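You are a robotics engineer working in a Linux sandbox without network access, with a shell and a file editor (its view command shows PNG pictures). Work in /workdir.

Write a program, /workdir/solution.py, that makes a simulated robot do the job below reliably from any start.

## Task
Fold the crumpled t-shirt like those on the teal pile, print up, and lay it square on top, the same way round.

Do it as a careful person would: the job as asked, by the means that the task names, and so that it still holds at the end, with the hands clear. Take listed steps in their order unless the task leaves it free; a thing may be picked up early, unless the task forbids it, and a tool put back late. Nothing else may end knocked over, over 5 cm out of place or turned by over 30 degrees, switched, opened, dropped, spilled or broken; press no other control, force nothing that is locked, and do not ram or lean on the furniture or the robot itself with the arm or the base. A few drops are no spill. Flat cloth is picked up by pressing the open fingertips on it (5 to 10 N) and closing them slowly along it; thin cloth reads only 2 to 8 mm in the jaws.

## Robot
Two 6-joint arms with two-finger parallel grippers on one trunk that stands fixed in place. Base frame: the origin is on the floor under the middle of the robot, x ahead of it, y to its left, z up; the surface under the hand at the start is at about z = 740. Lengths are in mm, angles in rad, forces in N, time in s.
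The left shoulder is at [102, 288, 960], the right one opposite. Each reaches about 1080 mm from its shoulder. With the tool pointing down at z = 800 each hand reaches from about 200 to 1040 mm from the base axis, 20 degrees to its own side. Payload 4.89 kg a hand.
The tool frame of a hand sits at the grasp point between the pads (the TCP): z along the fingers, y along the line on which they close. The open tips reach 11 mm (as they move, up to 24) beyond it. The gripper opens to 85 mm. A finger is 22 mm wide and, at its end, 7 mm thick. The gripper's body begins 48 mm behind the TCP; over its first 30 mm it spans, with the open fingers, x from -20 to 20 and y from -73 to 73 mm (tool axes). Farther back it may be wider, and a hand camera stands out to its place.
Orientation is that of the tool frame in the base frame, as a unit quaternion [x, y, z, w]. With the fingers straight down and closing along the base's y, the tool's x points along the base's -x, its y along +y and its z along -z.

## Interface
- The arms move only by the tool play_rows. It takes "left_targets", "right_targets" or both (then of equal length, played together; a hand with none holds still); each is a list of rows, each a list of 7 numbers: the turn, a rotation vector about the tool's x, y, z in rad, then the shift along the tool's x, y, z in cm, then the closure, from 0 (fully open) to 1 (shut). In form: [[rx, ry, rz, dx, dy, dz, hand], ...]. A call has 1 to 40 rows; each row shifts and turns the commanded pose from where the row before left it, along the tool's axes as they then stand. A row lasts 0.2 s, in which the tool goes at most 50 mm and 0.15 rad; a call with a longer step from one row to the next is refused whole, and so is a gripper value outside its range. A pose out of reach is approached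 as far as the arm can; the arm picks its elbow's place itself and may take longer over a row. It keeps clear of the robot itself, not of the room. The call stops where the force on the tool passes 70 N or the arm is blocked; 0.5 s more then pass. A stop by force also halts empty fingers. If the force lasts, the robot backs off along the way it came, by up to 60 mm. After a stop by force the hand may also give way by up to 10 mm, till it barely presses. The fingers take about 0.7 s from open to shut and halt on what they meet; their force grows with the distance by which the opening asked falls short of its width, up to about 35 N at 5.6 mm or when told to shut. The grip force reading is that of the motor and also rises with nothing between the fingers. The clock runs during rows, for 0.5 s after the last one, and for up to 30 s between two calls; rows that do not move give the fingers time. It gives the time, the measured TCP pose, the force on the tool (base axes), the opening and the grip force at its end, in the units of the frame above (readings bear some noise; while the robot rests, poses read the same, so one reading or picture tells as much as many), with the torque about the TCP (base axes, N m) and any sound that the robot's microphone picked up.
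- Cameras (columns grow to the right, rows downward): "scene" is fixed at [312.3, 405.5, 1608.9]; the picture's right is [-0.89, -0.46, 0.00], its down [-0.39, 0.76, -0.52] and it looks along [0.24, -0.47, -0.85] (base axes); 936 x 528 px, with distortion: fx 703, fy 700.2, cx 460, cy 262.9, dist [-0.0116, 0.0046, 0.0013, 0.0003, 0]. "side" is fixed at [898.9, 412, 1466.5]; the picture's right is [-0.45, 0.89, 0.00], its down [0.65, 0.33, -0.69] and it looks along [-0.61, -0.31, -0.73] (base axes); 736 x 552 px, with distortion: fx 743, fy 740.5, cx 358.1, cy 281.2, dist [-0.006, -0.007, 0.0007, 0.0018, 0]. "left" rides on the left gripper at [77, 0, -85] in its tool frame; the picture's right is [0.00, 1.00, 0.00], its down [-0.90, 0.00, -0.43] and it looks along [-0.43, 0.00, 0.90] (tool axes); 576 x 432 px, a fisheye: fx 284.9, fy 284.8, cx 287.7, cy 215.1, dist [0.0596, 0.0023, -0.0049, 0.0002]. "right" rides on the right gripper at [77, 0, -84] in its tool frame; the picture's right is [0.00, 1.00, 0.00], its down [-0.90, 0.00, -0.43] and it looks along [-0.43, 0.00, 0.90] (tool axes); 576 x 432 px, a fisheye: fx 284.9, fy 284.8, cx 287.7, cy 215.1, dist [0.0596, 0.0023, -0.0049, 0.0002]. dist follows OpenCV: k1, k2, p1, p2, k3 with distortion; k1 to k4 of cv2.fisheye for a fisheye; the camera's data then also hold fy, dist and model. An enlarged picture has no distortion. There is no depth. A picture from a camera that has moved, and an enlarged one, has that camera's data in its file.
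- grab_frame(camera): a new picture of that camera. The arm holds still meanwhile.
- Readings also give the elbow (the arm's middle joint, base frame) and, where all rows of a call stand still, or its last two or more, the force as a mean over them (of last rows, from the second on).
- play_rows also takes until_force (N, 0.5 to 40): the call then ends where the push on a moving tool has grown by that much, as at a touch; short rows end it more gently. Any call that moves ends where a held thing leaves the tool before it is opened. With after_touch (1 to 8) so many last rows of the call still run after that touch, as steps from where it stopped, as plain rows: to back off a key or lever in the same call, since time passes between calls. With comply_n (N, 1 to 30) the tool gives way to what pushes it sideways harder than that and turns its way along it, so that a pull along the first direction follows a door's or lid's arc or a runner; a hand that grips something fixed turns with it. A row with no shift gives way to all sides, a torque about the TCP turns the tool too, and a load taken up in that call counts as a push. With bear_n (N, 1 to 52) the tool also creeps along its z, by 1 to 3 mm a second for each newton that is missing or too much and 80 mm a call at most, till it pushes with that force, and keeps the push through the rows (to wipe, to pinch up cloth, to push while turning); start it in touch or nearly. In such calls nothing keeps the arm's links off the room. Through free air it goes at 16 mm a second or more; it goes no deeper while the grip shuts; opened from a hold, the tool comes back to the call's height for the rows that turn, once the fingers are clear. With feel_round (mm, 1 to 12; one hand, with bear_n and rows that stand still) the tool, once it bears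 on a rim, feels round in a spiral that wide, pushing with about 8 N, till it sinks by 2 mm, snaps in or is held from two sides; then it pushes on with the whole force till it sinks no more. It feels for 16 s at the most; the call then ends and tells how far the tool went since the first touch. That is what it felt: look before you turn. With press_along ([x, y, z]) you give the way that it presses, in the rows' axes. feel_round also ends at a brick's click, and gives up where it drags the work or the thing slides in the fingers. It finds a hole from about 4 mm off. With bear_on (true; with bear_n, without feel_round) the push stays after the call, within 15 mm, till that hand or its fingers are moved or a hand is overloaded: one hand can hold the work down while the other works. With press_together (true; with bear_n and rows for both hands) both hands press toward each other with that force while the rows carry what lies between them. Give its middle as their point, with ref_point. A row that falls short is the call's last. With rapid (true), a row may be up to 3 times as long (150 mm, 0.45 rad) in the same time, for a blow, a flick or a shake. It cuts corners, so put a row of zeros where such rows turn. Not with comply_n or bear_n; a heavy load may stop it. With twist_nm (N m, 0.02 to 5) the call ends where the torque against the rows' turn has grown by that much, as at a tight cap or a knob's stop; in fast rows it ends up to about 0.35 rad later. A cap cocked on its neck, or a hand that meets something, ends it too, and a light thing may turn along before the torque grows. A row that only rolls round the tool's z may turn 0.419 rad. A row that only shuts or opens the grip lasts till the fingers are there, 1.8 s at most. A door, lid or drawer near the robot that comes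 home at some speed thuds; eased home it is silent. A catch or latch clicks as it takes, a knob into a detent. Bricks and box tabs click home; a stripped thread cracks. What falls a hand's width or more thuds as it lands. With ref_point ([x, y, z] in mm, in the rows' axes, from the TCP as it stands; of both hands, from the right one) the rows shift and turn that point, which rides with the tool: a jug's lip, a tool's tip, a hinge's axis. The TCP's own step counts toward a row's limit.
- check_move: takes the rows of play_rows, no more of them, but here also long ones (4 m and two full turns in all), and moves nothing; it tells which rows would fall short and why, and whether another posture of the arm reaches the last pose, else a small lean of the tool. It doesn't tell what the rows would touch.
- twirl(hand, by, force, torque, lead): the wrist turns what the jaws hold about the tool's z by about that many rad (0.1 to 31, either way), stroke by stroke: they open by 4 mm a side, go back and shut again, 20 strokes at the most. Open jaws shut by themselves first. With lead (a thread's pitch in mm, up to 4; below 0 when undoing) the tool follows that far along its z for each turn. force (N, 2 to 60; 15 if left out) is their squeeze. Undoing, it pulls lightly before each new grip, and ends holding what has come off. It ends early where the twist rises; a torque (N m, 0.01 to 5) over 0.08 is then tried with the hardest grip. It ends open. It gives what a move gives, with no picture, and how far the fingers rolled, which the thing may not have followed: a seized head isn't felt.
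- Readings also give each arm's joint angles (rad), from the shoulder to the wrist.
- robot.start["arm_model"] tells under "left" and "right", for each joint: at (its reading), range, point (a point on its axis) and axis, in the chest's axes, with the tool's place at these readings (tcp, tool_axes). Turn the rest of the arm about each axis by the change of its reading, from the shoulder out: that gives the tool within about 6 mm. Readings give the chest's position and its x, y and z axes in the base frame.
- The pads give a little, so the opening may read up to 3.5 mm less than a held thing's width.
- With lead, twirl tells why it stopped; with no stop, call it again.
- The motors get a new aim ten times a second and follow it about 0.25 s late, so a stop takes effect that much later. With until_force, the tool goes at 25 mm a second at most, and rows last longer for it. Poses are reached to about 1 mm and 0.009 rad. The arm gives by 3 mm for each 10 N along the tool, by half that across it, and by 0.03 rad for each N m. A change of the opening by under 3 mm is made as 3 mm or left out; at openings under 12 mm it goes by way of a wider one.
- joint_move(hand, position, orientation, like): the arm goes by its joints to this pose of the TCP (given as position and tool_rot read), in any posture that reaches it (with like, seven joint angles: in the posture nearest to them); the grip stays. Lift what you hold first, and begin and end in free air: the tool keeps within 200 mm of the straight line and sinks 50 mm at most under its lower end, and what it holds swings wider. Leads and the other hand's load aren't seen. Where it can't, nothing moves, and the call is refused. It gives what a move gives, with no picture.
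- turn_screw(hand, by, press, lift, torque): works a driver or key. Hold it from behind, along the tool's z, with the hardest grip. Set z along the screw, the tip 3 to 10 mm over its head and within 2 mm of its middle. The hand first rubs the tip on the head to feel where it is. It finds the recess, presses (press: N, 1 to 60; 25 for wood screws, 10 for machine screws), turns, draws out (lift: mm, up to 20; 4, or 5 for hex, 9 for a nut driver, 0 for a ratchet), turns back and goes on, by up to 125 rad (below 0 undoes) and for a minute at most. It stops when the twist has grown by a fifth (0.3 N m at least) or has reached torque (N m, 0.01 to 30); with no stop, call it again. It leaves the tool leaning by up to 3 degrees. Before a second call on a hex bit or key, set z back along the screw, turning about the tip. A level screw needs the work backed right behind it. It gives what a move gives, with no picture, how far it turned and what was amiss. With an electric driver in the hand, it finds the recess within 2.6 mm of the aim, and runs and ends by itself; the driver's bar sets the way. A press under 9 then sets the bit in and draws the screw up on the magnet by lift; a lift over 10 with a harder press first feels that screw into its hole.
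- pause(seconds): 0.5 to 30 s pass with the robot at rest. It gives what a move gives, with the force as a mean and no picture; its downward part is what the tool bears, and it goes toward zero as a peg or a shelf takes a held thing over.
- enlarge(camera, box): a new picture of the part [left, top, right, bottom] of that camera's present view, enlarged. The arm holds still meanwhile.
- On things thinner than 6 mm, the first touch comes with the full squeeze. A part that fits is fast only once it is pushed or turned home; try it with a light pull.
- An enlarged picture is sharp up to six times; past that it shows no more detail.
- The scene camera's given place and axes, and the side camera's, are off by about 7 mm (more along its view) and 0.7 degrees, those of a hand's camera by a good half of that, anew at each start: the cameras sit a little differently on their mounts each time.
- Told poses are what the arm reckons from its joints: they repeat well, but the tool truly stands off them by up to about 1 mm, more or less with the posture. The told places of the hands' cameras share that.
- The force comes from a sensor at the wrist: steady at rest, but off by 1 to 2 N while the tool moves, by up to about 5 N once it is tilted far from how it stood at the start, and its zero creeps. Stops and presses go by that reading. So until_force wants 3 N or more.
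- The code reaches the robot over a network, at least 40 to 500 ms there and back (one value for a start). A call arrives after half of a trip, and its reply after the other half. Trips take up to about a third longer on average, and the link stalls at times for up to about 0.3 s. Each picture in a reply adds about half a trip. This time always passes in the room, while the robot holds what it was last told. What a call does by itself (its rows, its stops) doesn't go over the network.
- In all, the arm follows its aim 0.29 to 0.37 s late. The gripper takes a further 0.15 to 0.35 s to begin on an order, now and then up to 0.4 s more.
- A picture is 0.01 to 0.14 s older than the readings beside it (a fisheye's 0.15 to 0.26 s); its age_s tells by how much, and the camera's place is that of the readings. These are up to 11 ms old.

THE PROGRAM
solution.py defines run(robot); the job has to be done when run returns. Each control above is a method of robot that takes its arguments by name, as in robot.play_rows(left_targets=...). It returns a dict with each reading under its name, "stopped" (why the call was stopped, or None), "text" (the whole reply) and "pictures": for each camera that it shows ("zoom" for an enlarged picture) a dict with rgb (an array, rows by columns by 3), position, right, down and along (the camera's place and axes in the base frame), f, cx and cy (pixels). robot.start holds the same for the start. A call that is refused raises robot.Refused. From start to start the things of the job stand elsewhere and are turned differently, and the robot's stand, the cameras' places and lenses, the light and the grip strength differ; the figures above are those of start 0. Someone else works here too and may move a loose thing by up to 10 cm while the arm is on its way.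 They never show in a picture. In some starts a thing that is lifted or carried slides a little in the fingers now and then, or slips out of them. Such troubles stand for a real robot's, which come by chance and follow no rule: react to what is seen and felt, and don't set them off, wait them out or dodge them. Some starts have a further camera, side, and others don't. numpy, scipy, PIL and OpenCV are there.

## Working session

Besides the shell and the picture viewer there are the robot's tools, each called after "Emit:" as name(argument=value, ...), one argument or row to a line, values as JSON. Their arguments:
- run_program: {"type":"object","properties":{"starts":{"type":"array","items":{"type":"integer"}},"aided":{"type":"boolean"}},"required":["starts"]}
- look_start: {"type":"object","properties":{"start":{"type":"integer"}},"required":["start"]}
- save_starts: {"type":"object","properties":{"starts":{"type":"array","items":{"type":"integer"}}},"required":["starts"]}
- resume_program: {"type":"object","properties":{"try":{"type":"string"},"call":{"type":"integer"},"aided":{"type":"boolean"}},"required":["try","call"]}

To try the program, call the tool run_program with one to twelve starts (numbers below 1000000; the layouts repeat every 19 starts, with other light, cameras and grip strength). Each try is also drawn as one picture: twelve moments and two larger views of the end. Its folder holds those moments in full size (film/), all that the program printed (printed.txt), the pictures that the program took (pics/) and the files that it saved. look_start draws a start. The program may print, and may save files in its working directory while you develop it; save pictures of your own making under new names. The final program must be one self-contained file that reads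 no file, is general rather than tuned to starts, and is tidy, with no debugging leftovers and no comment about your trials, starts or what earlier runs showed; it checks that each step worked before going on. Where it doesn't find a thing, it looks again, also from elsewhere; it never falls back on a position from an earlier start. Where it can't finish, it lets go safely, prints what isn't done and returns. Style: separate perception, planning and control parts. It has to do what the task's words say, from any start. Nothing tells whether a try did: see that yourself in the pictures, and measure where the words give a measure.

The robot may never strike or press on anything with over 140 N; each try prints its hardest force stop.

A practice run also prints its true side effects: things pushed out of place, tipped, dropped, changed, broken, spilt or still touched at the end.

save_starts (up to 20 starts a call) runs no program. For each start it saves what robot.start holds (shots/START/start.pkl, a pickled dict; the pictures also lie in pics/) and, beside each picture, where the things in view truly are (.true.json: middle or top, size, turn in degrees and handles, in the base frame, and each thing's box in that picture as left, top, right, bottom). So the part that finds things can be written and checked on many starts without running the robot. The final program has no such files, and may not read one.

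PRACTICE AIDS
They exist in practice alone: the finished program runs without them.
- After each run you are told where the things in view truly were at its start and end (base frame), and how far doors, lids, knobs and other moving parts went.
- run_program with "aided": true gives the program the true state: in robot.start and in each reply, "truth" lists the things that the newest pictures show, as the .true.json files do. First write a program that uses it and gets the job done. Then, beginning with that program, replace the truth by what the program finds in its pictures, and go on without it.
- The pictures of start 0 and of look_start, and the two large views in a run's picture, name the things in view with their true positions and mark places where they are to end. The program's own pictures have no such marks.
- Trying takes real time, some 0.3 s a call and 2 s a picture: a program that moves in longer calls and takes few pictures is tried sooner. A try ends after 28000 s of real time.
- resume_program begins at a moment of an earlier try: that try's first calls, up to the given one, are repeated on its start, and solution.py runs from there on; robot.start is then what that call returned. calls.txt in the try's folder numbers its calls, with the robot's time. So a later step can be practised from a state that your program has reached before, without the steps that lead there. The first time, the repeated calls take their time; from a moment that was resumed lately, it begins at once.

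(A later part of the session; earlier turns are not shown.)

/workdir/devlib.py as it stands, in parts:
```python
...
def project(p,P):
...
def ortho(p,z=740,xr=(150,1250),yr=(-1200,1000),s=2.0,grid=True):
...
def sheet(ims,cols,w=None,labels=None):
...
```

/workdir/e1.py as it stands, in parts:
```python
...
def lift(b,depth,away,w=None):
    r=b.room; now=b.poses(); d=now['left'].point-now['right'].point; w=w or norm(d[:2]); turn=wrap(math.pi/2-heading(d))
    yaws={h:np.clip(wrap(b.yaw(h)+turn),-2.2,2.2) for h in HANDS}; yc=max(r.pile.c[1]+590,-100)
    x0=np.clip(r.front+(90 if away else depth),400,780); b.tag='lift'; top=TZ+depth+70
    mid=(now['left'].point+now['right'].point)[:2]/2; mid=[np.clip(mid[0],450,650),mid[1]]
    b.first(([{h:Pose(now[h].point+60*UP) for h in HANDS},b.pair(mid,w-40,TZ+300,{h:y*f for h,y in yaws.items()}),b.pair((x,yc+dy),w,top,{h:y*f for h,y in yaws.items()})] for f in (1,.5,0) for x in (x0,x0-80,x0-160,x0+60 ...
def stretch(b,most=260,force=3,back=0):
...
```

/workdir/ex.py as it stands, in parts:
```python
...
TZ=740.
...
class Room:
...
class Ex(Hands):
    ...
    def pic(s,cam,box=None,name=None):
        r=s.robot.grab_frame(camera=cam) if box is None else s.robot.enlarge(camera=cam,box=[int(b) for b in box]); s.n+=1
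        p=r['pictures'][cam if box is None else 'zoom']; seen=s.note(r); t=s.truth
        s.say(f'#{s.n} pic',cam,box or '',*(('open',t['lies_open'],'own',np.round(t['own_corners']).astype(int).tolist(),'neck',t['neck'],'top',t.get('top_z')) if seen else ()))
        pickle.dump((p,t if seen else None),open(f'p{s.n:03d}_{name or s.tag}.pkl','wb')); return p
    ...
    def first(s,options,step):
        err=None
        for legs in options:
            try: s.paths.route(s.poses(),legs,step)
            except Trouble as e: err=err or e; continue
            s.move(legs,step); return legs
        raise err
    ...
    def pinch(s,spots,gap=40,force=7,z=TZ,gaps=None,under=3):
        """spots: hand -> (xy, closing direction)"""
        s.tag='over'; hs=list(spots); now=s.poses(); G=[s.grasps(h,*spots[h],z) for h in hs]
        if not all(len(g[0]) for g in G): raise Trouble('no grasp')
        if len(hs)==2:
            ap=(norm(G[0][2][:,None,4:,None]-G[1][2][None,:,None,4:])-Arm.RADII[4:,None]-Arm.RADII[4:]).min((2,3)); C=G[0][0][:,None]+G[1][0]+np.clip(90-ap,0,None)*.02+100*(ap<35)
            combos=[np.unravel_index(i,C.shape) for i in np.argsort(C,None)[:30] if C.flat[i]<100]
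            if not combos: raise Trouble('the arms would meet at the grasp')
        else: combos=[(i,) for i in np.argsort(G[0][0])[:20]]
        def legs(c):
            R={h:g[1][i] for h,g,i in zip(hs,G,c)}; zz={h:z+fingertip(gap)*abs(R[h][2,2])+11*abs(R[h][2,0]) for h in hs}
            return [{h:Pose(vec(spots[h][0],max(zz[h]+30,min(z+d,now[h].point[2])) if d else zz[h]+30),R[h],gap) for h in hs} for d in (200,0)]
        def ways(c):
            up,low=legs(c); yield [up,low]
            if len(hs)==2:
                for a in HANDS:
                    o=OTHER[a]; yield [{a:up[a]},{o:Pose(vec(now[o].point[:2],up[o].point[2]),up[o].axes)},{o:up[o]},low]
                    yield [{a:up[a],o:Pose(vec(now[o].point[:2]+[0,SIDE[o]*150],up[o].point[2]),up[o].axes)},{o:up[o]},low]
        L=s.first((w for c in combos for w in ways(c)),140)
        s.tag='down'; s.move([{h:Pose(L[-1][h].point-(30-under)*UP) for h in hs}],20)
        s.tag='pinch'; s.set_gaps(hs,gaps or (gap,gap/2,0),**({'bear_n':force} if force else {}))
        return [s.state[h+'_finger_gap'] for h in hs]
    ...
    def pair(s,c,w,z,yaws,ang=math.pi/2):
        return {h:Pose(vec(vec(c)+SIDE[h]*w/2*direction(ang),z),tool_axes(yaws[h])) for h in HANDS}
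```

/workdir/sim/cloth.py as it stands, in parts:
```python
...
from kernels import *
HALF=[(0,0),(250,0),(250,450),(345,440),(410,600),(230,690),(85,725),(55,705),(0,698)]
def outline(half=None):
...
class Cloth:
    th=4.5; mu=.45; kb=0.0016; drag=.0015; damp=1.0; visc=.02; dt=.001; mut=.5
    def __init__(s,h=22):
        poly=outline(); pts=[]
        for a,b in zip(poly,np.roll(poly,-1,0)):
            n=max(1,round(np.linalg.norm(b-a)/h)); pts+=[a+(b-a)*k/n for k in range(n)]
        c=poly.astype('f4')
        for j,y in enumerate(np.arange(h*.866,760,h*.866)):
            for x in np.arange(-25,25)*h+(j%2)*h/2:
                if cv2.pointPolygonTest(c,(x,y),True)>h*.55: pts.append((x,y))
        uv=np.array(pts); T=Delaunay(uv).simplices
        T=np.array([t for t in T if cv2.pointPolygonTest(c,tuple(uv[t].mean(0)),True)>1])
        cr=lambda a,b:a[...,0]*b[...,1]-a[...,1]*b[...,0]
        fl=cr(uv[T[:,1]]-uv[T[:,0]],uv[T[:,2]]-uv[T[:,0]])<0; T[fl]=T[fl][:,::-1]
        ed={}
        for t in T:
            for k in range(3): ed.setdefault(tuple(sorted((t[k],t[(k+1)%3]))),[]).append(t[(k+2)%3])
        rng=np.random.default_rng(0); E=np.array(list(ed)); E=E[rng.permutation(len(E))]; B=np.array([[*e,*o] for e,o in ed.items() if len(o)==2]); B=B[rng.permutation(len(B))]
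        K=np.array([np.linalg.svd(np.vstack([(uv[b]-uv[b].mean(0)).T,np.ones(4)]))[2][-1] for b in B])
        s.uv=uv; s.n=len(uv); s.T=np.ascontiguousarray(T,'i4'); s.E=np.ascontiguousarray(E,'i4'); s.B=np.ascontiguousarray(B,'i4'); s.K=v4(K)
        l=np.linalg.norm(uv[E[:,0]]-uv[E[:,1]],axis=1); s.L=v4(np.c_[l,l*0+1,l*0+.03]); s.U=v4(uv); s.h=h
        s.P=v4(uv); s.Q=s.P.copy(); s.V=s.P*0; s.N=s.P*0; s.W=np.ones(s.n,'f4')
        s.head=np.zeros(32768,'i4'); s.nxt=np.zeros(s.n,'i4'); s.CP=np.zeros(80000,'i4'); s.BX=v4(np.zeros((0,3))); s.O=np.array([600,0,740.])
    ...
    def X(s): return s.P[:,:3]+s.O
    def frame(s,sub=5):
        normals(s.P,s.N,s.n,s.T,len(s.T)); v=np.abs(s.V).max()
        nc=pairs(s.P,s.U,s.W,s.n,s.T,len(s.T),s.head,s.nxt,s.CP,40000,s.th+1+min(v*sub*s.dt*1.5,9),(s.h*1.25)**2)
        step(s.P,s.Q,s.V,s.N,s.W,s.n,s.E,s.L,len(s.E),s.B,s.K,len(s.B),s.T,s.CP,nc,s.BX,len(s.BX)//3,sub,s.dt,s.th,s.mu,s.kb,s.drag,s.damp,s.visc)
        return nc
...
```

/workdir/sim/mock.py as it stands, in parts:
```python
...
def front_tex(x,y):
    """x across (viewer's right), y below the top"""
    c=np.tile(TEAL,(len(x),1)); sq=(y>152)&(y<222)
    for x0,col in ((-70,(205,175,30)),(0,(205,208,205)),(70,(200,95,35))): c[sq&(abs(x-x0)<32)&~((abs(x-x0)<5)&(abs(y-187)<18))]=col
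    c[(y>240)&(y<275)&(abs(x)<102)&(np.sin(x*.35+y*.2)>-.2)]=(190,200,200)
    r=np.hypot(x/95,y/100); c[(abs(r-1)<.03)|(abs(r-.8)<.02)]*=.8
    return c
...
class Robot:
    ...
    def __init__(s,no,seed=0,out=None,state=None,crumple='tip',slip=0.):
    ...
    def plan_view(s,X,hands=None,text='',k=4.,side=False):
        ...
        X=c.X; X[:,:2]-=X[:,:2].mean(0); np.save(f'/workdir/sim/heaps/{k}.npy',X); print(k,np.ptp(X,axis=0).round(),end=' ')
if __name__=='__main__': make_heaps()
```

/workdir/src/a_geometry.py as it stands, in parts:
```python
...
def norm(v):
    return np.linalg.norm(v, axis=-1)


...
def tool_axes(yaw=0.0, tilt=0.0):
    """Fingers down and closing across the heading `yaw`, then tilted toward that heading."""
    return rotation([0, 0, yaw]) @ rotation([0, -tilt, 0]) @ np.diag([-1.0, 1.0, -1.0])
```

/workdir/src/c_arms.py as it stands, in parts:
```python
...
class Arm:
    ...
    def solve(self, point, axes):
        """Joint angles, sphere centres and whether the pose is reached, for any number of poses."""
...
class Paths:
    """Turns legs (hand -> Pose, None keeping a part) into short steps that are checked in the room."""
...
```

```bash
cd /workdir; cat > t2.py <<'EOF'
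from ex import *
P=Paths(dev_start(0)); P.room=Room((502,-374))
np.set_printoptions(precision=0,suppress=True,linewidth=200)
for L,Rr in (((825,560),(470,400)),((825,560),(450,300)),((800,400),(450,300)),((800,300),(500,300)),((800,0),(500,0)),((500,0),(800,0)),((720,0),(500,0)),((500,300),(720,300))):
    best=[]
    for yl in np.arange(-1.6,1.7,.4):
      for tl in (-.3,0,.3,.6):
        a=P.arms['left'].solve(vec(L,760),tool_axes(yl,tl))
        if not a[2]: continue
        for yr in np.arange(-1.6,1.7,.4):
          for tr in (-.3,0,.3,.6):
            b=P.arms['right'].solve(vec(Rr,760),tool_axes(yr,tr))
            if b[2]: d=norm(a[1][:,None]-b[1])-Arm.RADII[:,None]-Arm.RADII; best.append((round(d.min()),round(yl,1),tl,round(yr,1),tr,np.unravel_index(d.argmin(),d.shape)))
    best.sort(); print(L,Rr,[str(x).replace('np.float64','').replace('np.int64','') for x in (best[-1],[b for b in best if b[2]==0 and b[4]==0][-1:])])
EOF
python3 t2.py
```

```text
(825, 560) (470, 400) ['(159, (-0.4), 0.6, (1.6), 0.6, ((1), (17)))', '[(52, (1.6), 0, (1.6), 0, ((2), (11)))]']
(825, 560) (450, 300) ['(196, (-0.8), 0.6, (1.6), 0.6, ((1), (17)))', '[(79, (1.6), 0, (1.6), 0, ((2), (17)))]']
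(800, 400) (450, 300) ['(193, (-0.8), 0.3, (1.6), 0.6, ((1), (17)))', '[(85, (1.6), 0, (1.6), 0, ((2), (11)))]']
(800, 300) (500, 300) ['(177, (0.8), -0.3, (1.6), 0.6, ((2), (17)))', '[(75, (1.6), 0, (1.6), 0, ((8), (17)))]']
(800, 0) (500, 0) ['(221, (-1.6), 0.6, (0.4), 0.6, ((2), (17)))', '[(99, (1.6), 0, (1.6), 0, ((11), (17)))]']
(500, 0) (800, 0) ['(221, (-0.4), 0.6, (1.6), 0.6, ((17), (2)))', '[(99, (1.6), 0, (1.6), 0, ((17), (11)))]']
(720, 0) (500, 0) ['(177, (0.8), -0.3, (-0.0), 0.6, ((2), (17)))', '[(23, (1.6), 0, (1.6), 0, ((11), (17)))]']
(500, 300) (720, 300) ['(161, (-0.0), 0.6, (1.6), 0.6, ((13), (12)))', '[]']
```

```bash
cd /workdir; python3 - <<'EOF'
s=open('ex.py').read()
a=s.index("        def ways(c):"); e=s.index("        L=s.first((w")
s=s[:a]+'''        def ways(c):
            up,low=legs(c); yield [up,low]
            if len(hs)==2:
                for d in ((0,200),(200,0),(200,200),(0,350),(350,0)):
                    via={h:Pose(low[h].point+[0,SIDE[h]*k,100],*low[h][1:]) for h,k in zip(HANDS,d)}
                    yield [via,{h:Pose(low[h].point+50*UP) for h in hs},low]
'''+s[e:]
open('ex.py','w').write(s)
s=open('e1.py').read()
s=s.replace("b.pair(mid,w-40,TZ+300,","b.pair(mid,w-40,TZ+m,").replace("for f in (1,.5,0) for x in (x0,x0-80","for m in (300,100) for f in (1,.5,0) for x in (x0,x0-80")
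open('e1.py','w').write(s)
EOF
export OMP_NUM_THREADS=1; PICS=1 python3 loc.py e1.py e1 0:4 9:4 1:4 12:4; cp e1.py solution.py
```

```text
0:4 real 12 sim 51 active 31 open 0.64  [] 
9:4 real 14 sim 48 active 34 open 0.46  [] 
1:4 real 12 sim 50 active 31 open 0.6  [] 
12:4 real 15 sim 52 active 35 open 0.3  [] CRASH          ~~~~~~~~~~~~~^^^^^^^^^^^^^^^^^^^^^ |   File "c_arms", line 116, in route |   File "c_arms", line 131, in check | ex.Trouble: the arms would meet
```

Emit:
run_program(
  starts=[0,9,12],
  aided=true,
)

```text
start 0: the program ran to its end; ended at 75 s after 42 calls; force stops 0; side effects: none; picture: runs/005_start0/film.png
truly, at the start (base frame, mm): teal t-shirt middle [607.0, 203.0, 781.0], its own corners (two of the hem, then the upper outer ends) [[494.0, 290.0, 742.0], [614.0, 220.0, 741.0], [500.0, 159.0, 743.0], [569.0, 300.0, 741.0]], the middle of its top edge [736.0, 146.0, 749.0], 13% lying open
truly, at the end (base frame, mm): teal t-shirt middle [850.0, 134.0, 751.0], its own corners (two of the hem, then the upper outer ends) [[1005.0, 443.0, 746.0], [872.0, 65.0, 750.0], [654.0, 21.0, 749.0], [1010.0, 2.0, 754.0]], the middle of its top edge [699.0, -38.0, 742.0], 39% lying open

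start 9: the program ran to its end; ended at 72 s after 42 calls; force stops 0; side effects: none; picture: runs/005_start9/film.png
truly, at the start (base frame, mm): teal t-shirt middle [441.0, 62.0, 781.0], its own corners (two of the hem, then the upper outer ends) [[334.0, 156.0, 742.0], [449.0, 78.0, 741.0], [331.0, 26.0, 743.0], [409.0, 162.0, 741.0]], the middle of its top edge [566.0, -3.0, 749.0], 13% lying open
truly, at the end (base frame, mm): teal t-shirt middle [704.0, 83.0, 749.0], its own corners (two of the hem, then the upper outer ends) [[879.0, 298.0, 786.0], [654.0, 298.0, 741.0], [454.0, 44.0, 749.0], [864.0, -147.0, 769.0]], the middle of its top edge [638.0, -186.0, 742.0], 65% lying open

start 12: the program ran to its end; ended at 97 s after 56 calls; force stops 0; side effects: none; picture: runs/005_start12/film.png
truly, at the start (base frame, mm): teal t-shirt middle [535.0, -89.0, 781.0], its own corners (two of the hem, then the upper outer ends) [[395.0, -59.0, 742.0], [533.0, -71.0, 741.0], [457.0, -174.0, 743.0], [458.0, -17.0, 741.0]], the middle of its top edge [675.0, -84.0, 749.0], 13% lying open; folded teal t-shirt middle [452.0, -624.0, 769.0], turned -89.0 degrees; folded teal t-shirt middle [469.0, -619.0, 749.0], turned -91.0 degrees
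truly, at the end (base frame, mm): teal t-shirt middle [563.0, -36.0, 748.0], its own corners (two of the hem, then the upper outer ends) [[258.0, 196.0, 742.0], [248.0, -253.0, 741.0], [706.0, -251.0, 741.0], [726.0, 181.0, 741.0]], the middle of its top edge [775.0, -29.0, 742.0], 78% lying open
```

```bash
cd /workdir; cut -c1-190 runs/005_start12/log.txt | grep -v "pic right" | grep -v "pic left \["; cat > vz.py <<'EOF'
import sys,glob,pickle,cv2,numpy as np
from devlib import *
# vz.py out pattern... : sheet of pickled pictures with the true corners
def show(f):
    p,t=pickle.load(open(f,'rb')); im=np.ascontiguousarray(p['rgb'][:,:,::-1])
    if t:
        u,v=project(p,np.array(t['own_corners']+[t['neck']]))
        for k,(a,b) in enumerate(zip(u,v)): cv2.circle(im,(int(a),int(b)),3,(0,0,255),1); cv2.putText(im,'0123n'[k],(int(a)+4,int(b)-4),0,.4,(0,0,255),1)
    return im
if __name__=='__main__':
    fs=[f for a in sys.argv[4:] for f in sorted(glob.glob(a))]
    cv2.imwrite('v/'+sys.argv[1]+'.png',sheet([show(f) for f in fs],int(sys.argv[2]),int(sys.argv[3]),[f[-24:-4] for f in fs]))
EOF
ls runs/005_start*/p0*
```

```text
#1 look n3 real 1 clk 1.3  l[473, 107, 1382] F[-1.3, 0.2, -1.1] gap 85.2 gf 0.1 r[472, -354, 1382] F[1.2, 0.0, 0.4] gap 85.2 gf 0.0
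#2 pic left  open 0.13 own [[395, -59, 742], [533, -71, 741], [457, -174, 743], [458, -17, 741]] neck [675.0, -84.0, 749.0] top 881.0
tip [397. -71.] [395. -59.]
#4 over n5 real 12 clk 3.9  l[413, -68, 792] F[0.2, 0.2, 0.2] gap 45.1 gf 0.0
#5 down n2 real 24 clk 5.0  l[415, -68, 769] F[-0.5, -0.7, 1.6] gap 45.1 gf 0.3
#6 pinch n3 real 58 clk 8.4  l[415, -69, 768] F[-1.1, 0.7, 7.7] gap 3.6 gf 22.1
#7 lift n9 real 89 clk 11.2  l[523, -202, 1596] F[-4.1, 2.4, -1.2] gap 3.1 gf 22.4 r[401, -550, 1299] F[0.8, 0.6, 0.6] gap 85.2 gf 0.1
#8 lay n13 real 129 clk 15.5  l[523, 461, 775] F[-0.4, -1.5, 1.3] gap 3.1 gf 22.7 r[400, -450, 1300] F[1.0, 0.5, 0.5] gap 85.2 gf 0.1
#9 open n1 real 148 clk 17.9  l[523, 460, 776] F[0.1, 0.0, -0.1] gap 45.6 gf 0.1
#10 off n2 real 158 clk 19.2  l[522, 460, 865] F[0.1, 0.1, -1.1] gap 45.6 gf 0.1
#11 look n4 real 166 clk 20.9  l[474, 256, 1382] F[-1.0, 0.0, -0.6] gap 85.2 gf 0.1 r[472, -205, 1382] F[1.1, 0.6, 0.1] gap 85.2 gf 0.0
#12 pic left  open 0.32 own [[514, 442, 765], [622, 71, 761], [491, -168, 742], [449, 382, 770]] neck [499.0, 73.0, 769.0] top 812.0
#15 over n5 real 178 clk 24.2  l[545, 447, 791] F[-0.2, 0.2, 0.0] gap 40.4 gf 0.0 r[506, -151, 793] F[0.4, 1.5, 1.1] gap 40.4 gf 0.1
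#16 down n2 real 189 clk 25.4  l[546, 448, 769] F[0.4, 0.5, 2.2] gap 40.4 gf 0.0 r[506, -153, 768] F[0.1, 0.4, 1.5] gap 40.4 gf 0.0
#17 pinch n2 real 247 clk 31.3  l[546, 448, 770] F[-1.2, -0.4, 6.8] gap 6.8 gf 6.9 r[506, -153, 767] F[-0.3, 0.4, 6.5] gap 5.2 gf 22.3
#18 lift n6 real 277 clk 33.5  l[401, 266, 1348] F[-0.3, -1.1, -1.2] gap 3.6 gf 23.2 r[396, -336, 1346] F[0.6, 0.6, -0.6] gap 5.2 gf 22.2
#19 stretch n6 real 303 clk 36.6 stopped in row 3 (left hand): the force on the tool changed by as much as was asked; the commanded pose now lies on the row's line, as far along as the tool 
     ["stopped in row 3 (left hand): the force on the tool changed by as much as was asked; the commanded pose now lies on the row's line, as far along as the tool got"]
#20 stretch n2 real 312 clk 37.8  l[401, 317, 1348] F[-0.4, -2.3, -0.6] gap 4.0 gf 22.9 r[397, -387, 1346] F[-0.1, 2.2, 0.5] gap 5.2 gf 22.7
span 704.3129560074839 [[-0.11, -2.43, -0.95], [0.25, 2.3, 0.45]]
#21 pic scene  open 0.16 own [[368, 334, 1344], [457, 37, 1030], [392, -392, 1311], [379, 96, 886]] neck [376.0, -251.0, 1022.0] top 1360.0
#22 lay n11 real 339 clk 41.2  l[786, 304, 778] F[-0.9, -1.2, 0.8] gap 4.0 gf 22.3 r[789, -375, 780] F[0.9, 0.8, 0.4] gap 5.2 gf 23.0
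#23 open n1 real 352 clk 42.8  l[786, 304, 778] F[-0.1, -0.2, 0.0] gap 44.9 gf 0.0 r[789, -375, 780] F[0.6, 0.8, 0.7] gap 45.1 gf 0.1
#24 off n2 real 362 clk 44.0  l[786, 304, 867] F[-0.3, -0.1, -0.6] gap 44.9 gf 0.2 r[789, -375, 869] F[0.3, -0.3, 0.8] gap 45.1 gf 0.0
#25 look n5 real 369 clk 45.7  l[474, 194, 1383] F[-0.7, 0.6, -1.9] gap 84.8 gf 0.0 r[474, -266, 1383] F[0.4, 0.6, -0.3] gap 85.2 gf 0.1
#26 pic left  open 0.61 own [[777, 347, 762], [617, 47, 742], [796, -402, 744], [377, 97, 741]] neck [494.0, -254.0, 742.0] top 779.0
#29 over n7 real 387 clk 49.8  l[388, 87, 794] F[0.5, 0.1, 0.3] gap 40.0 gf 0.1 r[788, -382, 791] F[0.4, -0.1, 1.1] gap 40.8 gf 0.0
#30 down n2 real 403 clk 51.8  l[394, 89, 766] F[-0.5, -0.9, 0.9] gap 40.0 gf 0.0 r[793, -384, 765] F[0.0, -0.1, 1.2] gap 40.8 gf 0.3
#31 pinch n1 real 420 clk 53.4  l[394, 89, 766] F[0.6, -0.5, 7.5] gap 2.9 gf 23.0 r[793, -384, 766] F[-0.2, 2.2, 6.6] gap 4.3 gf 23.0
#32 lift n7 real 449 clk 56.6  l[402, 276, 1458] F[-0.3, -1.2, -0.3] gap 2.9 gf 22.7 r[399, -345, 1457] F[0.3, 2.0, -0.9] gap 4.3 gf 22.6
#33 stretch n6 real 462 clk 58.3 stopped in row 2 (left hand): the force on the tool changed by as much as was asked; the commanded pose now lies on the row's line, as far along as the tool 
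     ["stopped in row 2 (left hand): the force on the tool changed by as much as was asked; the commanded pose now lies on the row's line, as far along as the tool got"]
#34 stretch n2 real 470 clk 59.6  l[402, 292, 1457] F[0.4, -3.4, -0.9] gap 2.9 gf 22.5 r[400, -361, 1457] F[0.1, 3.3, 0.2] gap 4.3 gf 22.9
span 653.4037113454438 [[0.32, -3.28, -0.8], [0.08, 3.66, 0.23]]
#35 pic scene  open 0.16 own [[427, 196, 941], [444, -254, 943], [403, -369, 1427], [400, 292, 1429]] neck [361.0, -50.0, 1320.0] top 1458.0
#36 lay n13 real 518 clk 64.0  l[906, 280, 778] F[-0.3, -1.1, -0.2] gap 2.9 gf 22.4 r[906, -350, 778] F[-0.4, 1.1, 0.5] gap 4.3 gf 22.8
#37 open n1 real 533 clk 65.6  l[905, 280, 778] F[0.0, -0.3, -0.4] gap 45.1 gf 0.0 r[906, -350, 778] F[0.3, 0.4, 0.8] gap 45.1 gf 0.0
#38 off n2 real 543 clk 66.8  l[906, 280, 867] F[0.3, -0.3, -0.8] gap 45.1 gf 0.1 r[906, -349, 868] F[0.1, -0.1, 0.5] gap 45.1 gf 0.1
#39 look n6 real 547 clk 68.7  l[473, 194, 1382] F[-0.2, 0.4, -0.6] gap 85.2 gf 0.0 r[471, -264, 1379] F[0.7, 0.6, -0.3] gap 85.2 gf 0.1
#40 pic left  open 0.71 own [[452, 198, 742], [471, -258, 741], [921, -369, 742], [906, 284, 748]] neck [769.0, -53.0, 746.0] top 772.0
#43 over n5 real 562 clk 72.7  l[458, 185, 793] F[0.5, -0.1, -0.4] gap 40.4 gf 0.1 r[477, -243, 792] F[-0.2, 0.1, 0.4] gap 39.6 gf 0.1
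#44 down n2 real 569 clk 73.8  l[464, 184, 766] F[0.0, -0.5, 0.2] gap 40.4 gf 0.0 r[481, -244, 766] F[-0.1, 0.4, 1.8] gap 39.6 gf 0.6
#45 pinch n1 real 617 clk 79.7  l[464, 183, 766] F[0.9, -0.8, 7.2] gap 4.0 gf 23.0 r[482, -244, 767] F[-0.1, 0.9, 6.3] gap 3.1 gf 9.7
#46 lift n8 real 645 clk 82.4  l[787, 175, 1524] F[-4.3, 2.8, -1.8] gap 3.6 gf 22.9 r[784, -250, 1525] F[3.1, 2.3, 1.0] gap 3.1 gf 8.6
#47 stretch n4 real 660 clk 84.4 stopped in row 2 (right hand): the force on the tool changed by as much as was asked; the commanded pose now lies on the row's line, as far along as the tool
     ["stopped in row 2 (right hand): the force on the tool changed by as much as was asked; the commanded pose now lies on the row's line, as far along as the tool got"]
#48 stretch n2 real 666 clk 85.6  l[787, 197, 1524] F[-4.1, 0.6, -2.5] gap 3.6 gf 22.0 r[784, -271, 1525] F[2.9, 4.3, 0.6] gap 3.1 gf 9.0
span 468.51320152157933 [[-4.12, 0.6, -2.56], [2.91, 4.39, 0.79]]
#49 pic scene  open 0.09 own [[798, 207, 1494], [785, -277, 1490], [795, -252, 958], [831, 199, 999]] neck [806.0, -8.0, 874.0] top 1529.0
#50 lay n15 real 702 clk 90.5  l[284, 189, 776] F[-0.1, -1.6, 0.8] gap 3.6 gf 22.5 r[282, -266, 784] F[0.5, 1.6, 0.3] gap 3.1 gf 8.3
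     ["right hand out of reach, approached as far as the arm can: row 15 (row 15: the arm would meet the robot's body; short by 6.0 mm and 0.0 rad)"]
#51 open n1 real 712 clk 92.7  l[283, 189, 776] F[0.4, -0.5, 0.0] gap 44.9 gf 0.0 r[282, -266, 784] F[0.3, 0.7, 0.5] gap 45.6 gf 0.2
#52 off n2 real 716 clk 94.7  l[284, 189, 866] F[-0.1, 0.2, -0.3] gap 44.9 gf 0.1 r[284, -266, 873] F[-0.1, -0.1, 0.6] gap 45.6 gf 0.1
#53 look n4 real 718 clk 96.3  l[473, 193, 1382] F[-0.9, 0.3, -0.9] gap 84.8 gf 0.1 r[473, -265, 1382] F[1.0, 0.2, -0.1] gap 85.2 gf 0.0
#54 pic left  open 0.78 own [[258, 196, 742], [248, -253, 741], [706, -251, 741], [726, 181, 741]] neck [775.0, -29.0, 742.0] top 777.0
runs/005_start0/p002_look.pkl
runs/005_start0/p003_look.pkl
runs/005_start0/p012_look.pkl
runs/005_start0/p013_look.pkl
runs/005_start0/p014_look.pkl
runs/005_start0/p021_stretch.pkl
runs/005_start0/p026_look.pkl
runs/005_start0/p027_look.pkl
runs/005_start0/p028_look.pkl
runs/005_start0/p035_stretch.pkl
runs/005_start0/p040_look.pkl
runs/005_start0/p041_look.pkl
runs/005_start0/p042_look.pkl
runs/005_start12/p002_look.pkl
runs/005_start12/p003_look.pkl
runs/005_start12/p012_look.pkl
runs/005_start12/p013_look.pkl
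runs/005_start12/p014_look.pkl
runs/005_start12/p021_stretch.pkl
runs/005_start12/p026_look.pkl
runs/005_start12/p027_look.pkl
runs/005_start12/p028_look.pkl
runs/005_start12/p035_stretch.pkl
runs/005_start12/p040_look.pkl
runs/005_start12/p041_look.pkl
runs/005_start12/p042_look.pkl
runs/005_start12/p049_stretch.pkl
runs/005_start12/p054_look.pkl
runs/005_start12/p055_look.pkl
runs/005_start12/p056_look.pkl
runs/005_start9/p002_look.pkl
runs/005_start9/p003_look.pkl
runs/005_start9/p012_look.pkl
runs/005_start9/p013_look.pkl
runs/005_start9/p014_look.pkl
runs/005_start9/p021_stretch.pkl
runs/005_start9/p026_look.pkl
runs/005_start9/p027_look.pkl
runs/005_start9/p028_look.pkl
runs/005_start9/p035_stretch.pkl
runs/005_start9/p040_look.pkl
runs/005_start9/p041_look.pkl
runs/005_start9/p042_look.pkl
```

```bash
cd /workdir; python3 vz.py a 4 480 'runs/005_start12/p0[124]4_*' runs/005_start12/p028* runs/005_start12/p042* runs/005_start12/p056* runs/005_start9/p014* runs/005_start9/p028* runs/005_start9/p042*  runs/005_start0/p014* runs/005_start0/p028* runs/005_start0/p042* runs/005_start12/p054*
```

```text
(no output)
```

View /workdir/v/a.png

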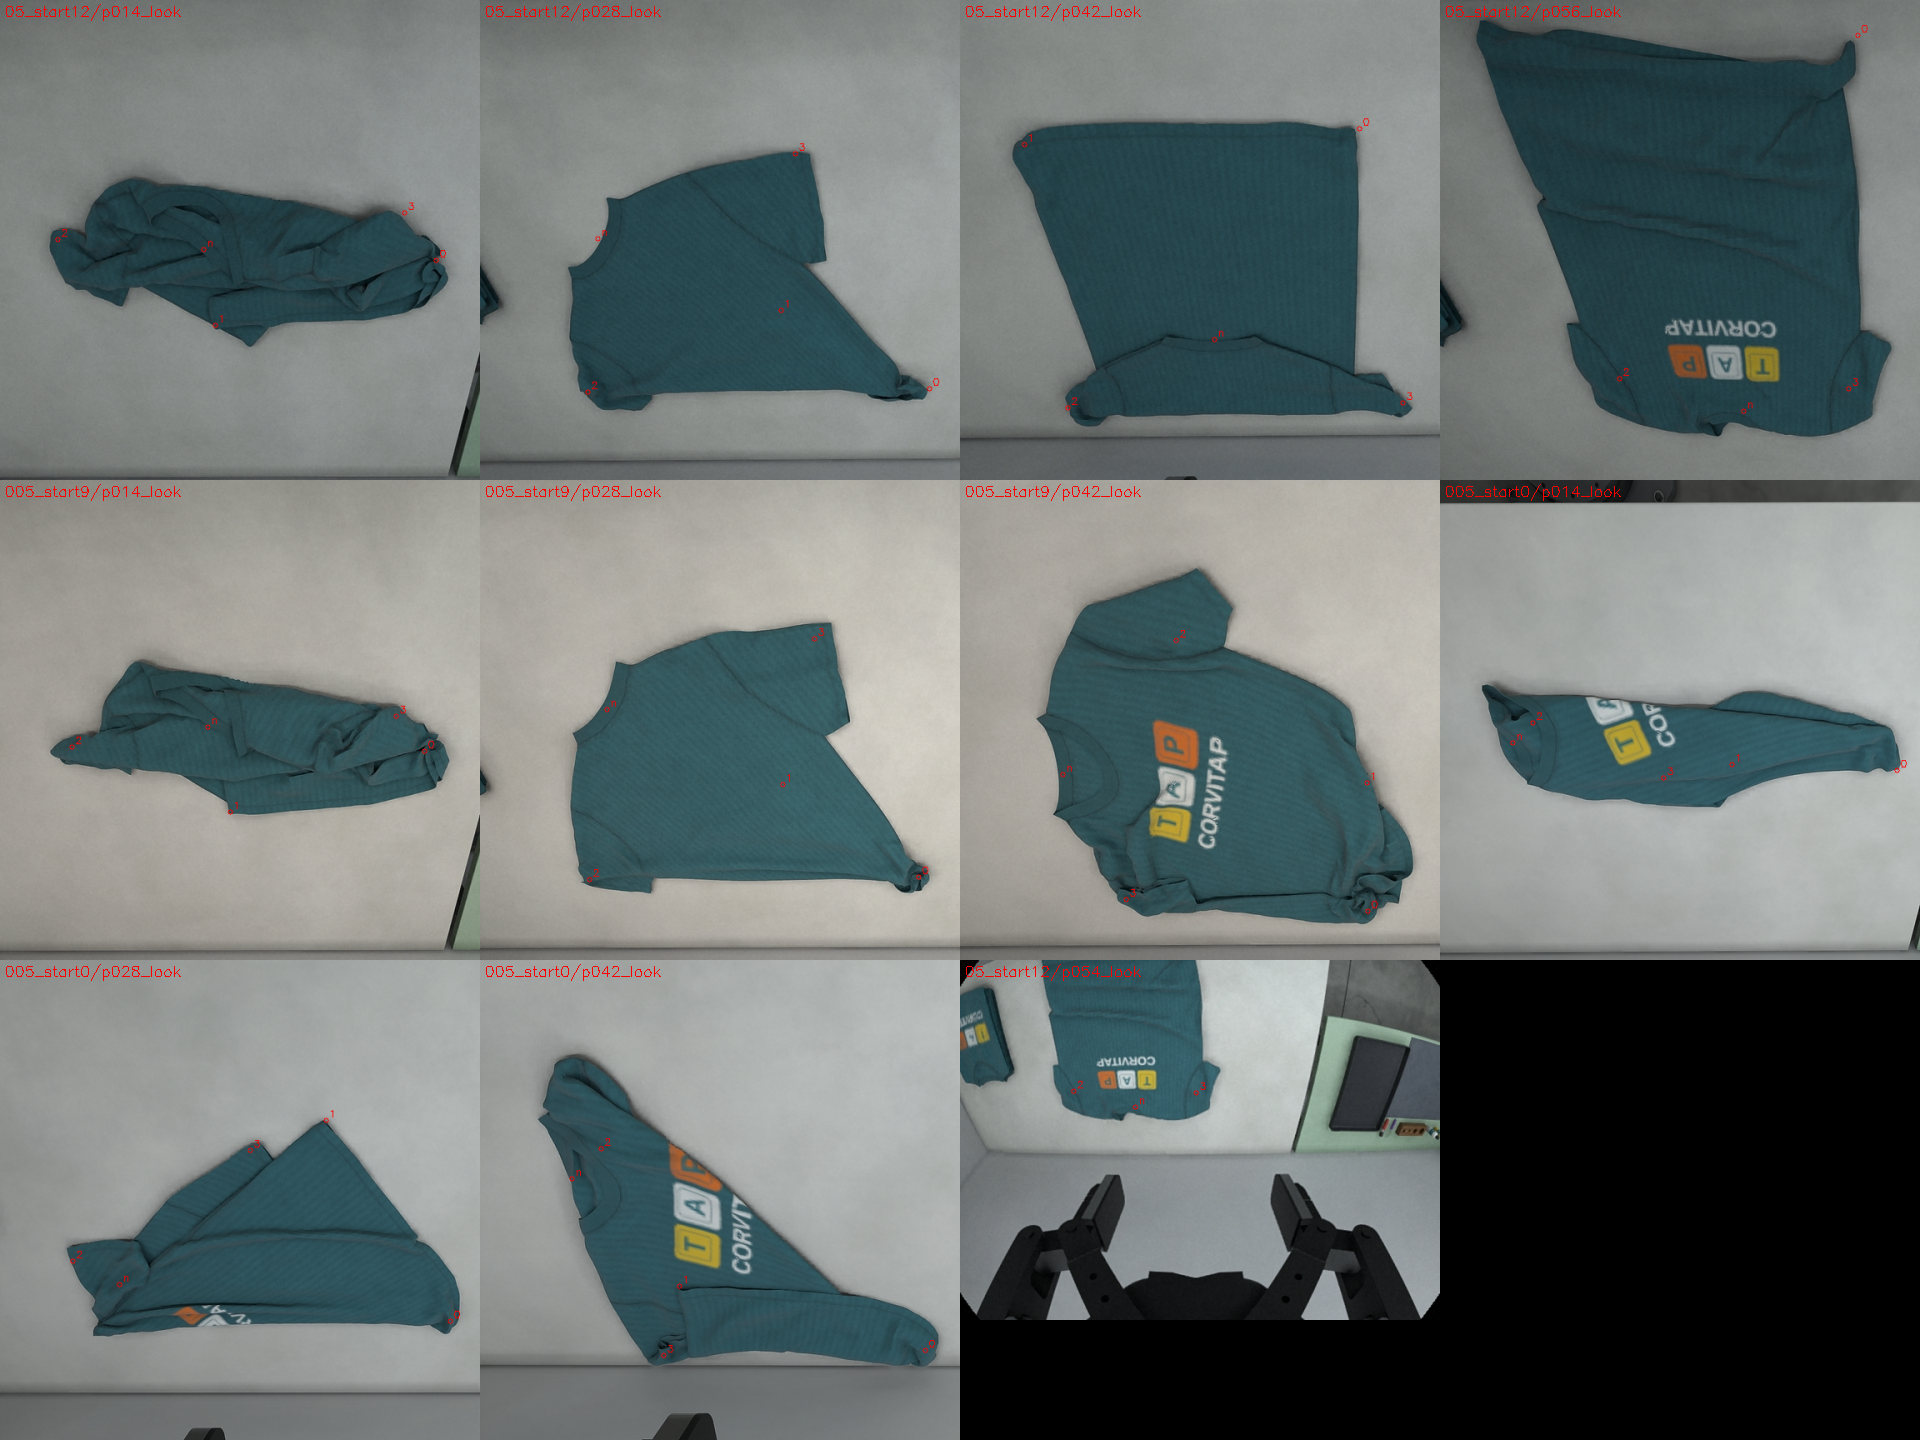

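```bash
cd /workdir; cat > t3.py <<'EOF'
import pickle,cv2,numpy as np
from devlib import *
ims=[]
for f,xr,yr in (('005_start12/p028',(300,900),(-500,400)),('005_start12/p042',(400,1000),(-500,400)),('005_start9/p028',(250,850),(-400,500)),('005_start9/p042',(250,1000),(-400,500))):
    p,t=pickle.load(open(f'runs/{f}_look.pkl','rb')); im=ortho(p,743,xr,yr,1.0); ims.append(cv2.convertScaleAbs(im,alpha=1.5)); print(t['own_corners'],t['neck'])
cv2.imwrite('v/a.png',sheet(ims,2))
EOF
python3 t3.py; for s in 0 9; do cut -c1-150 runs/005_start$s/log.txt | grep -E "pinch|span|down|stretch n2"; done
```

```text
[[777.0, 347.0, 762.0], [617.0, 47.0, 742.0], [796.0, -402.0, 744.0], [377.0, 97.0, 741.0]] [494.0, -254.0, 742.0]
[[452.0, 198.0, 742.0], [471.0, -258.0, 741.0], [921.0, -369.0, 742.0], [906.0, 284.0, 748.0]] [769.0, -53.0, 746.0]
[[771.0, 427.0, 775.0], [590.0, 158.0, 742.0], [788.0, -286.0, 752.0], [374.0, 233.0, 741.0]] [467.0, -120.0, 743.0]
[[879.0, 298.0, 786.0], [654.0, 298.0, 741.0], [454.0, 44.0, 749.0], [864.0, -147.0, 769.0]] [638.0, -186.0, 742.0]
#5 down n2 real 24 clk 5.4  l[505, 255, 769] F[-0.3, 0.5, 1.0] gap 45.2 gf 0.2
#6 pinch n3 real 55 clk 8.7  l[505, 255, 769] F[0.7, 0.8, 7.6] gap 4.4 gf 35.0
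#16 down n2 real 170 clk 24.4  l[560, 677, 769] F[0.1, 0.0, 0.3] gap 40.5 gf 0.2 r[531, 25, 768] F[0.1, 0.5, 2.0] gap 40.5 gf 0.3
#17 pinch n2 real 231 clk 30.3  l[561, 677, 768] F[-0.9, -0.9, 7.7] gap 5.1 gf 6.0 r[530, 26, 767] F[-0.7, -0.2, 7.1] gap 2.1 gf 34.3
#20 stretch n2 real 297 clk 37.0  l[402, 589, 1348] F[0.1, -2.5, -1.0] gap 5.1 gf 6.1 r[403, -153, 1348] F[0.1, 2.7, -0.8] gap 1.5 gf 35.1
span 741.7003033570904 [[-0.07, -2.5, -0.82], [-0.16, 2.76, -0.73]]
#30 down n2 real 396 clk 51.9  l[838, 562, 765] F[-1.9, -0.2, 9.0] gap 40.5 gf 1.6 r[548, 235, 765] F[0.0, -1.1, 8.0] gap 41.2 gf 0.9
#31 pinch n2 real 433 clk 55.0  l[839, 562, 767] F[-0.1, 0.2, 13.0] gap 6.5 gf 21.2 r[548, 236, 767] F[1.9, 0.8, 11.0] gap 3.6 gf 34.8
#34 stretch n2 real 498 clk 61.9  l[403, 467, 1506] F[0.1, -2.8, -1.0] gap 5.1 gf 35.1 r[409, -33, 1507] F[0.1, 2.9, -0.8] gap 3.2 gf 34.6
span 500.6447542919031 [[0.17, -2.87, -1.02], [-0.21, 2.79, -1.05]]
#5 down n2 real 32 clk 6.4  l[348, 140, 769] F[-0.1, 0.3, 2.3] gap 45.1 gf 0.5
#6 pinch n3 real 99 clk 13.1  l[348, 140, 768] F[0.0, 1.2, 8.5] gap 5.3 gf 5.3
#16 down n2 real 230 clk 30.1  l[541, 564, 769] F[0.4, 0.3, 3.3] gap 40.9 gf 0.2 r[526, -95, 768] F[-0.2, -0.6, 2.1] gap 40.0 gf 0.2
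#17 pinch n2 real 248 clk 31.8  l[542, 564, 770] F[-0.7, 0.2, 8.3] gap 4.5 gf 45.1 r[526, -94, 768] F[0.7, 2.0, 7.6] gap 3.1 gf 44.1
#20 stretch n2 real 311 clk 38.2  l[402, 436, 1346] F[0.1, -2.4, -0.8] gap 4.5 gf 44.8 r[403, -301, 1349] F[0.1, 2.4, -0.5] gap 3.1 gf 44.4
span 736.903833617386 [[0.12, -2.42, -0.86], [0.06, 2.33, -0.28]]
#30 down n2 real 402 clk 51.8  l[777, 410, 766] F[1.0, -0.9, 11.8] gap 40.9 gf 2.9 r[390, 227, 764] F[-0.4, -1.1, 9.6] gap 40.0 gf 0.9
#31 pinch n2 real 441 clk 55.5  l[777, 410, 769] F[-1.1, 1.4, 17.0] gap 4.8 gf 44.9 r[391, 227, 766] F[-0.2, -0.5, 10.9] gap 3.1 gf 44.8
#34 stretch n2 real 495 clk 61.3  l[405, 304, 1505] F[0.4, -2.7, -0.5] gap 4.5 gf 44.9 r[402, -168, 1507] F[0.5, 2.2, -0.7] gap 3.1 gf 44.7
span 471.8133635241799 [[0.24, -2.82, -0.47], [0.36, 2.14, -0.4]]
```

View /workdir/v/a.png

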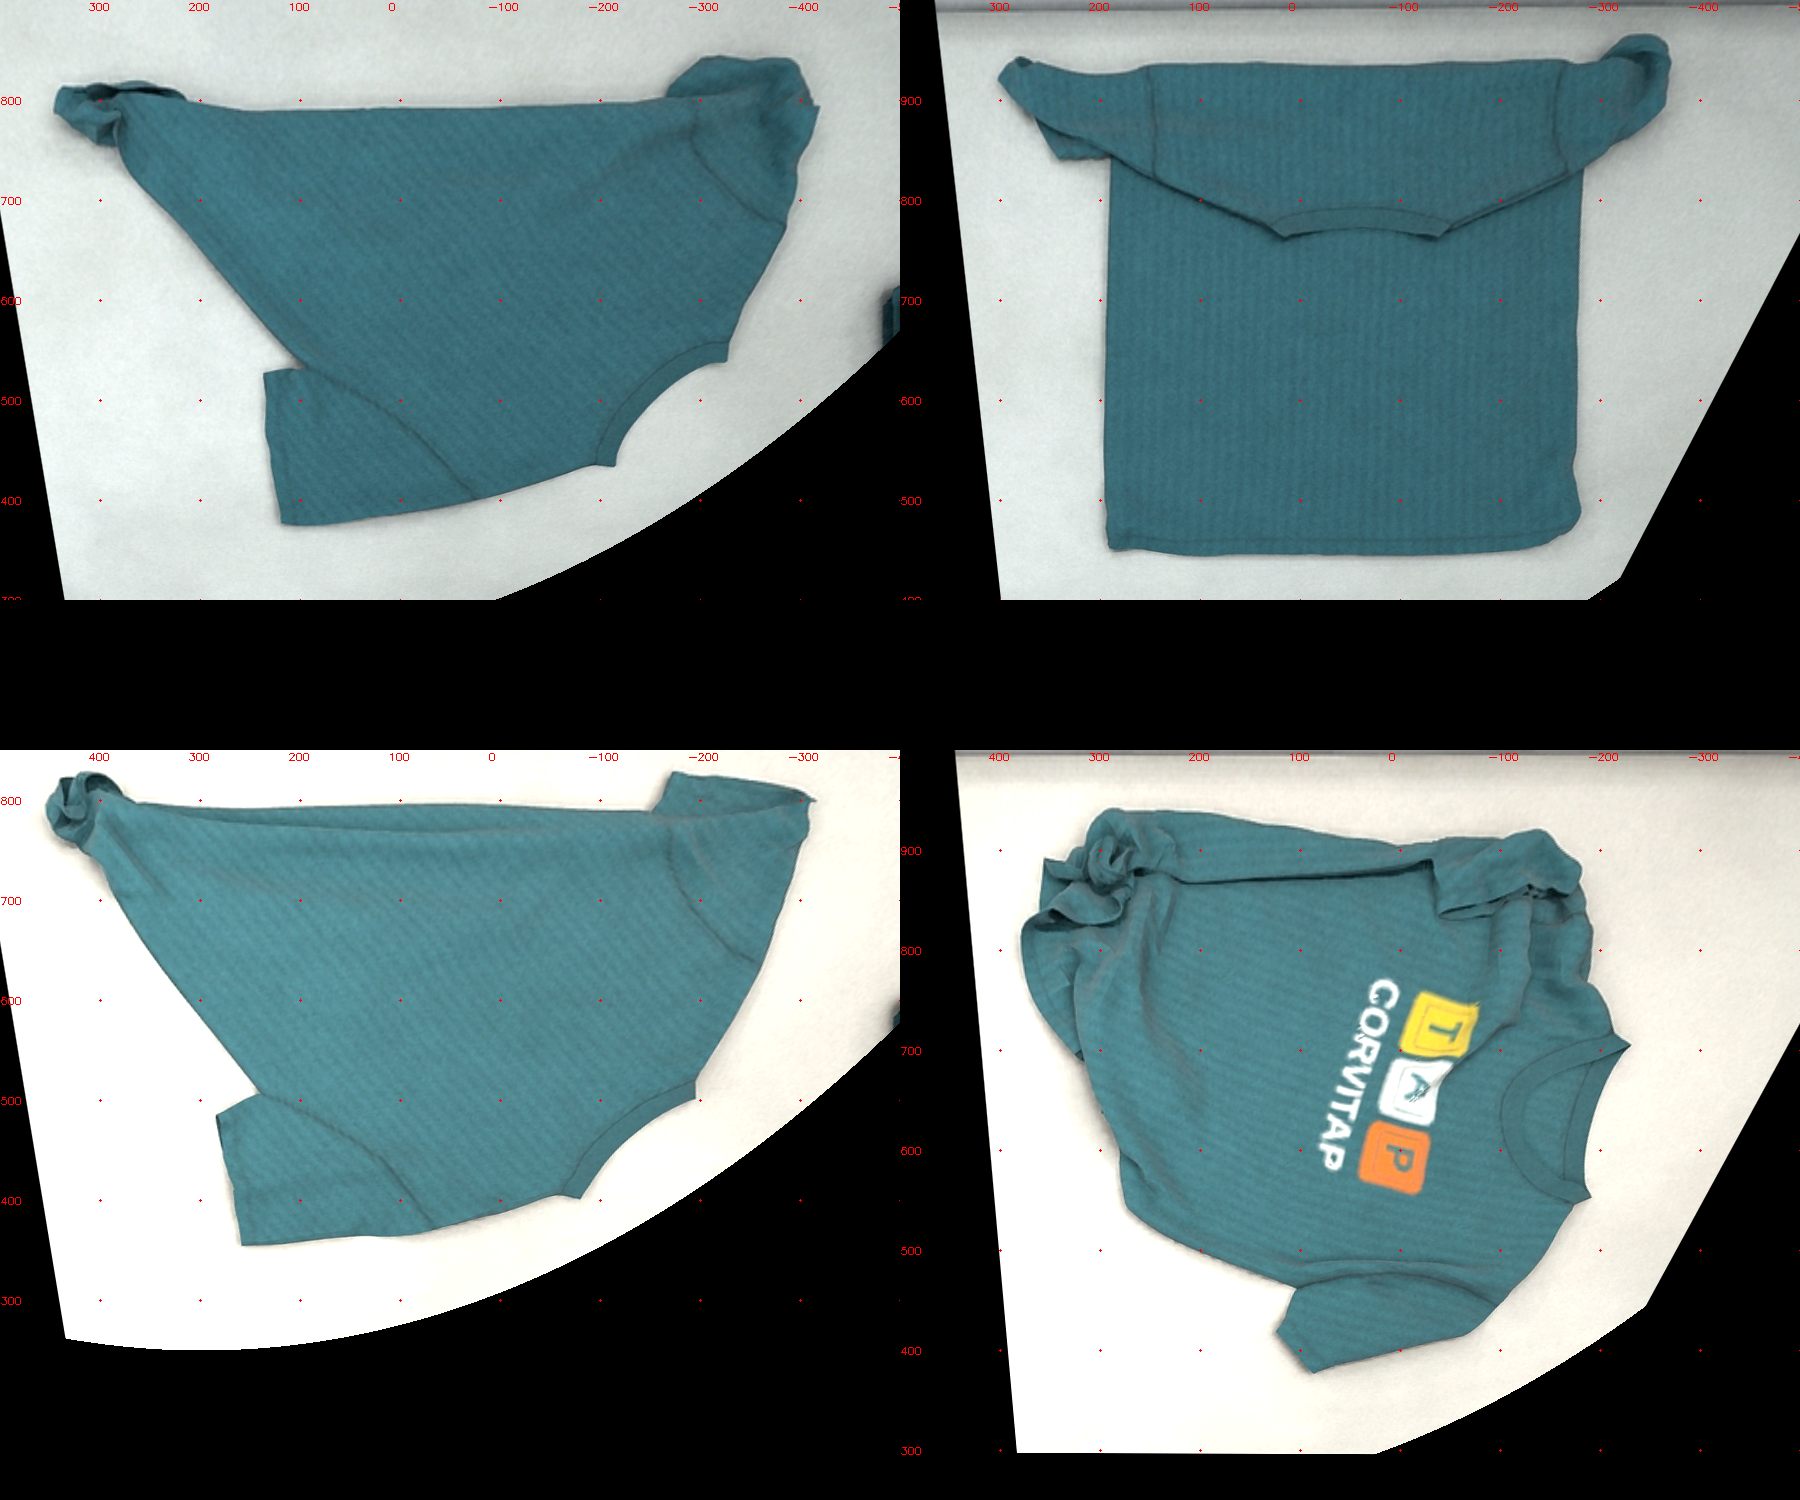

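```bash
cd /workdir; python3 - <<'EOF'
s=open('sim/cloth.py').read()
s=s.replace("HALF=[(0,0),(250,0),(250,450),(345,440),(410,600),(230,690),(85,725),(55,705),(0,698)]","HALF=[(0,0),(238,0),(239,392),(280,372),(360,491),(201,605),(89,663),(77,678),(42,664),(0,659)]")
s=s.replace("def __init__(s,h=22)","def __init__(s,h=19)")
open('sim/cloth.py','w').write(s)
s=open('sim/mock.py').read()
s=s.replace("sq=(y>152)&(y<222)","sq=(y>163)&(y<227)").replace("abs(y-187)<18","abs(y-195)<18").replace("(y>240)&(y<275)","(y>243)&(y<272)")
open('sim/mock.py','w').write(s)
EOF
cat > t4.py <<'EOF'
import sys; sys.path[:0]=['/workdir/sim']
import mock, time
from mock import *
from devlib import sheet
ims=[]
for kb,th in ((.0016,4.5),(.005,4.5),(.015,4.5),(.04,4.5)):
    Cloth.kb=kb; Cloth.th=th
    c=Cloth(); X0=np.c_[c.uv[:,0]+600,c.uv[:,1]-100,c.uv[:,0]*0+743]
    r=Robot(0,0,state=X0); c=r.c; i=np.argmin(np.linalg.norm(c.uv-(-225,13),axis=1)); c.W[i]=0; t=time.time()
    for f in range(900):
        c.V[i,:3]=(np.array([600,300,1650])-c.X[i]).clip(-150,150)*3; c.frame()
    ims.append(r.plan_view(c.X,None,f'{kb}',3,side=True)[:,80:330]); print(c.n,time.time()-t,c.X[i,2]-c.X[:,2].min(),np.ptp(c.X,axis=0))
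    c.W[i]=1; X=X0.copy(); f=c.uv[:,0]>143; X[f,0]=600+286-c.uv[f,0]; X[f,2]+=12; c.P[:,:3]=X-c.O; c.V[:]=0
    for f in range(400): c.frame()
    ims.append(r.plan_view(c.X,None,f'{c.X[:,2].max():.0f}',3)[:,80:400])
cv2.imwrite('v/a.png',np.hstack(ims))
EOF
OMP_NUM_THREADS=1 python3 t4.py
```

```text
1119 1.0202484130859375 814.0871429443359 [166.01856232 163.34539795 814.08714294]
1119 1.0001130104064941 809.1909942626953 [162.74858856 173.90490723 809.19099426]
1119 0.908454179763794 805.2690505981445 [213.23075104 210.80368042 805.2690506 ]
1119 0.8304507732391357 807.7069473266602 [263.32785034 337.03662109 807.70694733]
```

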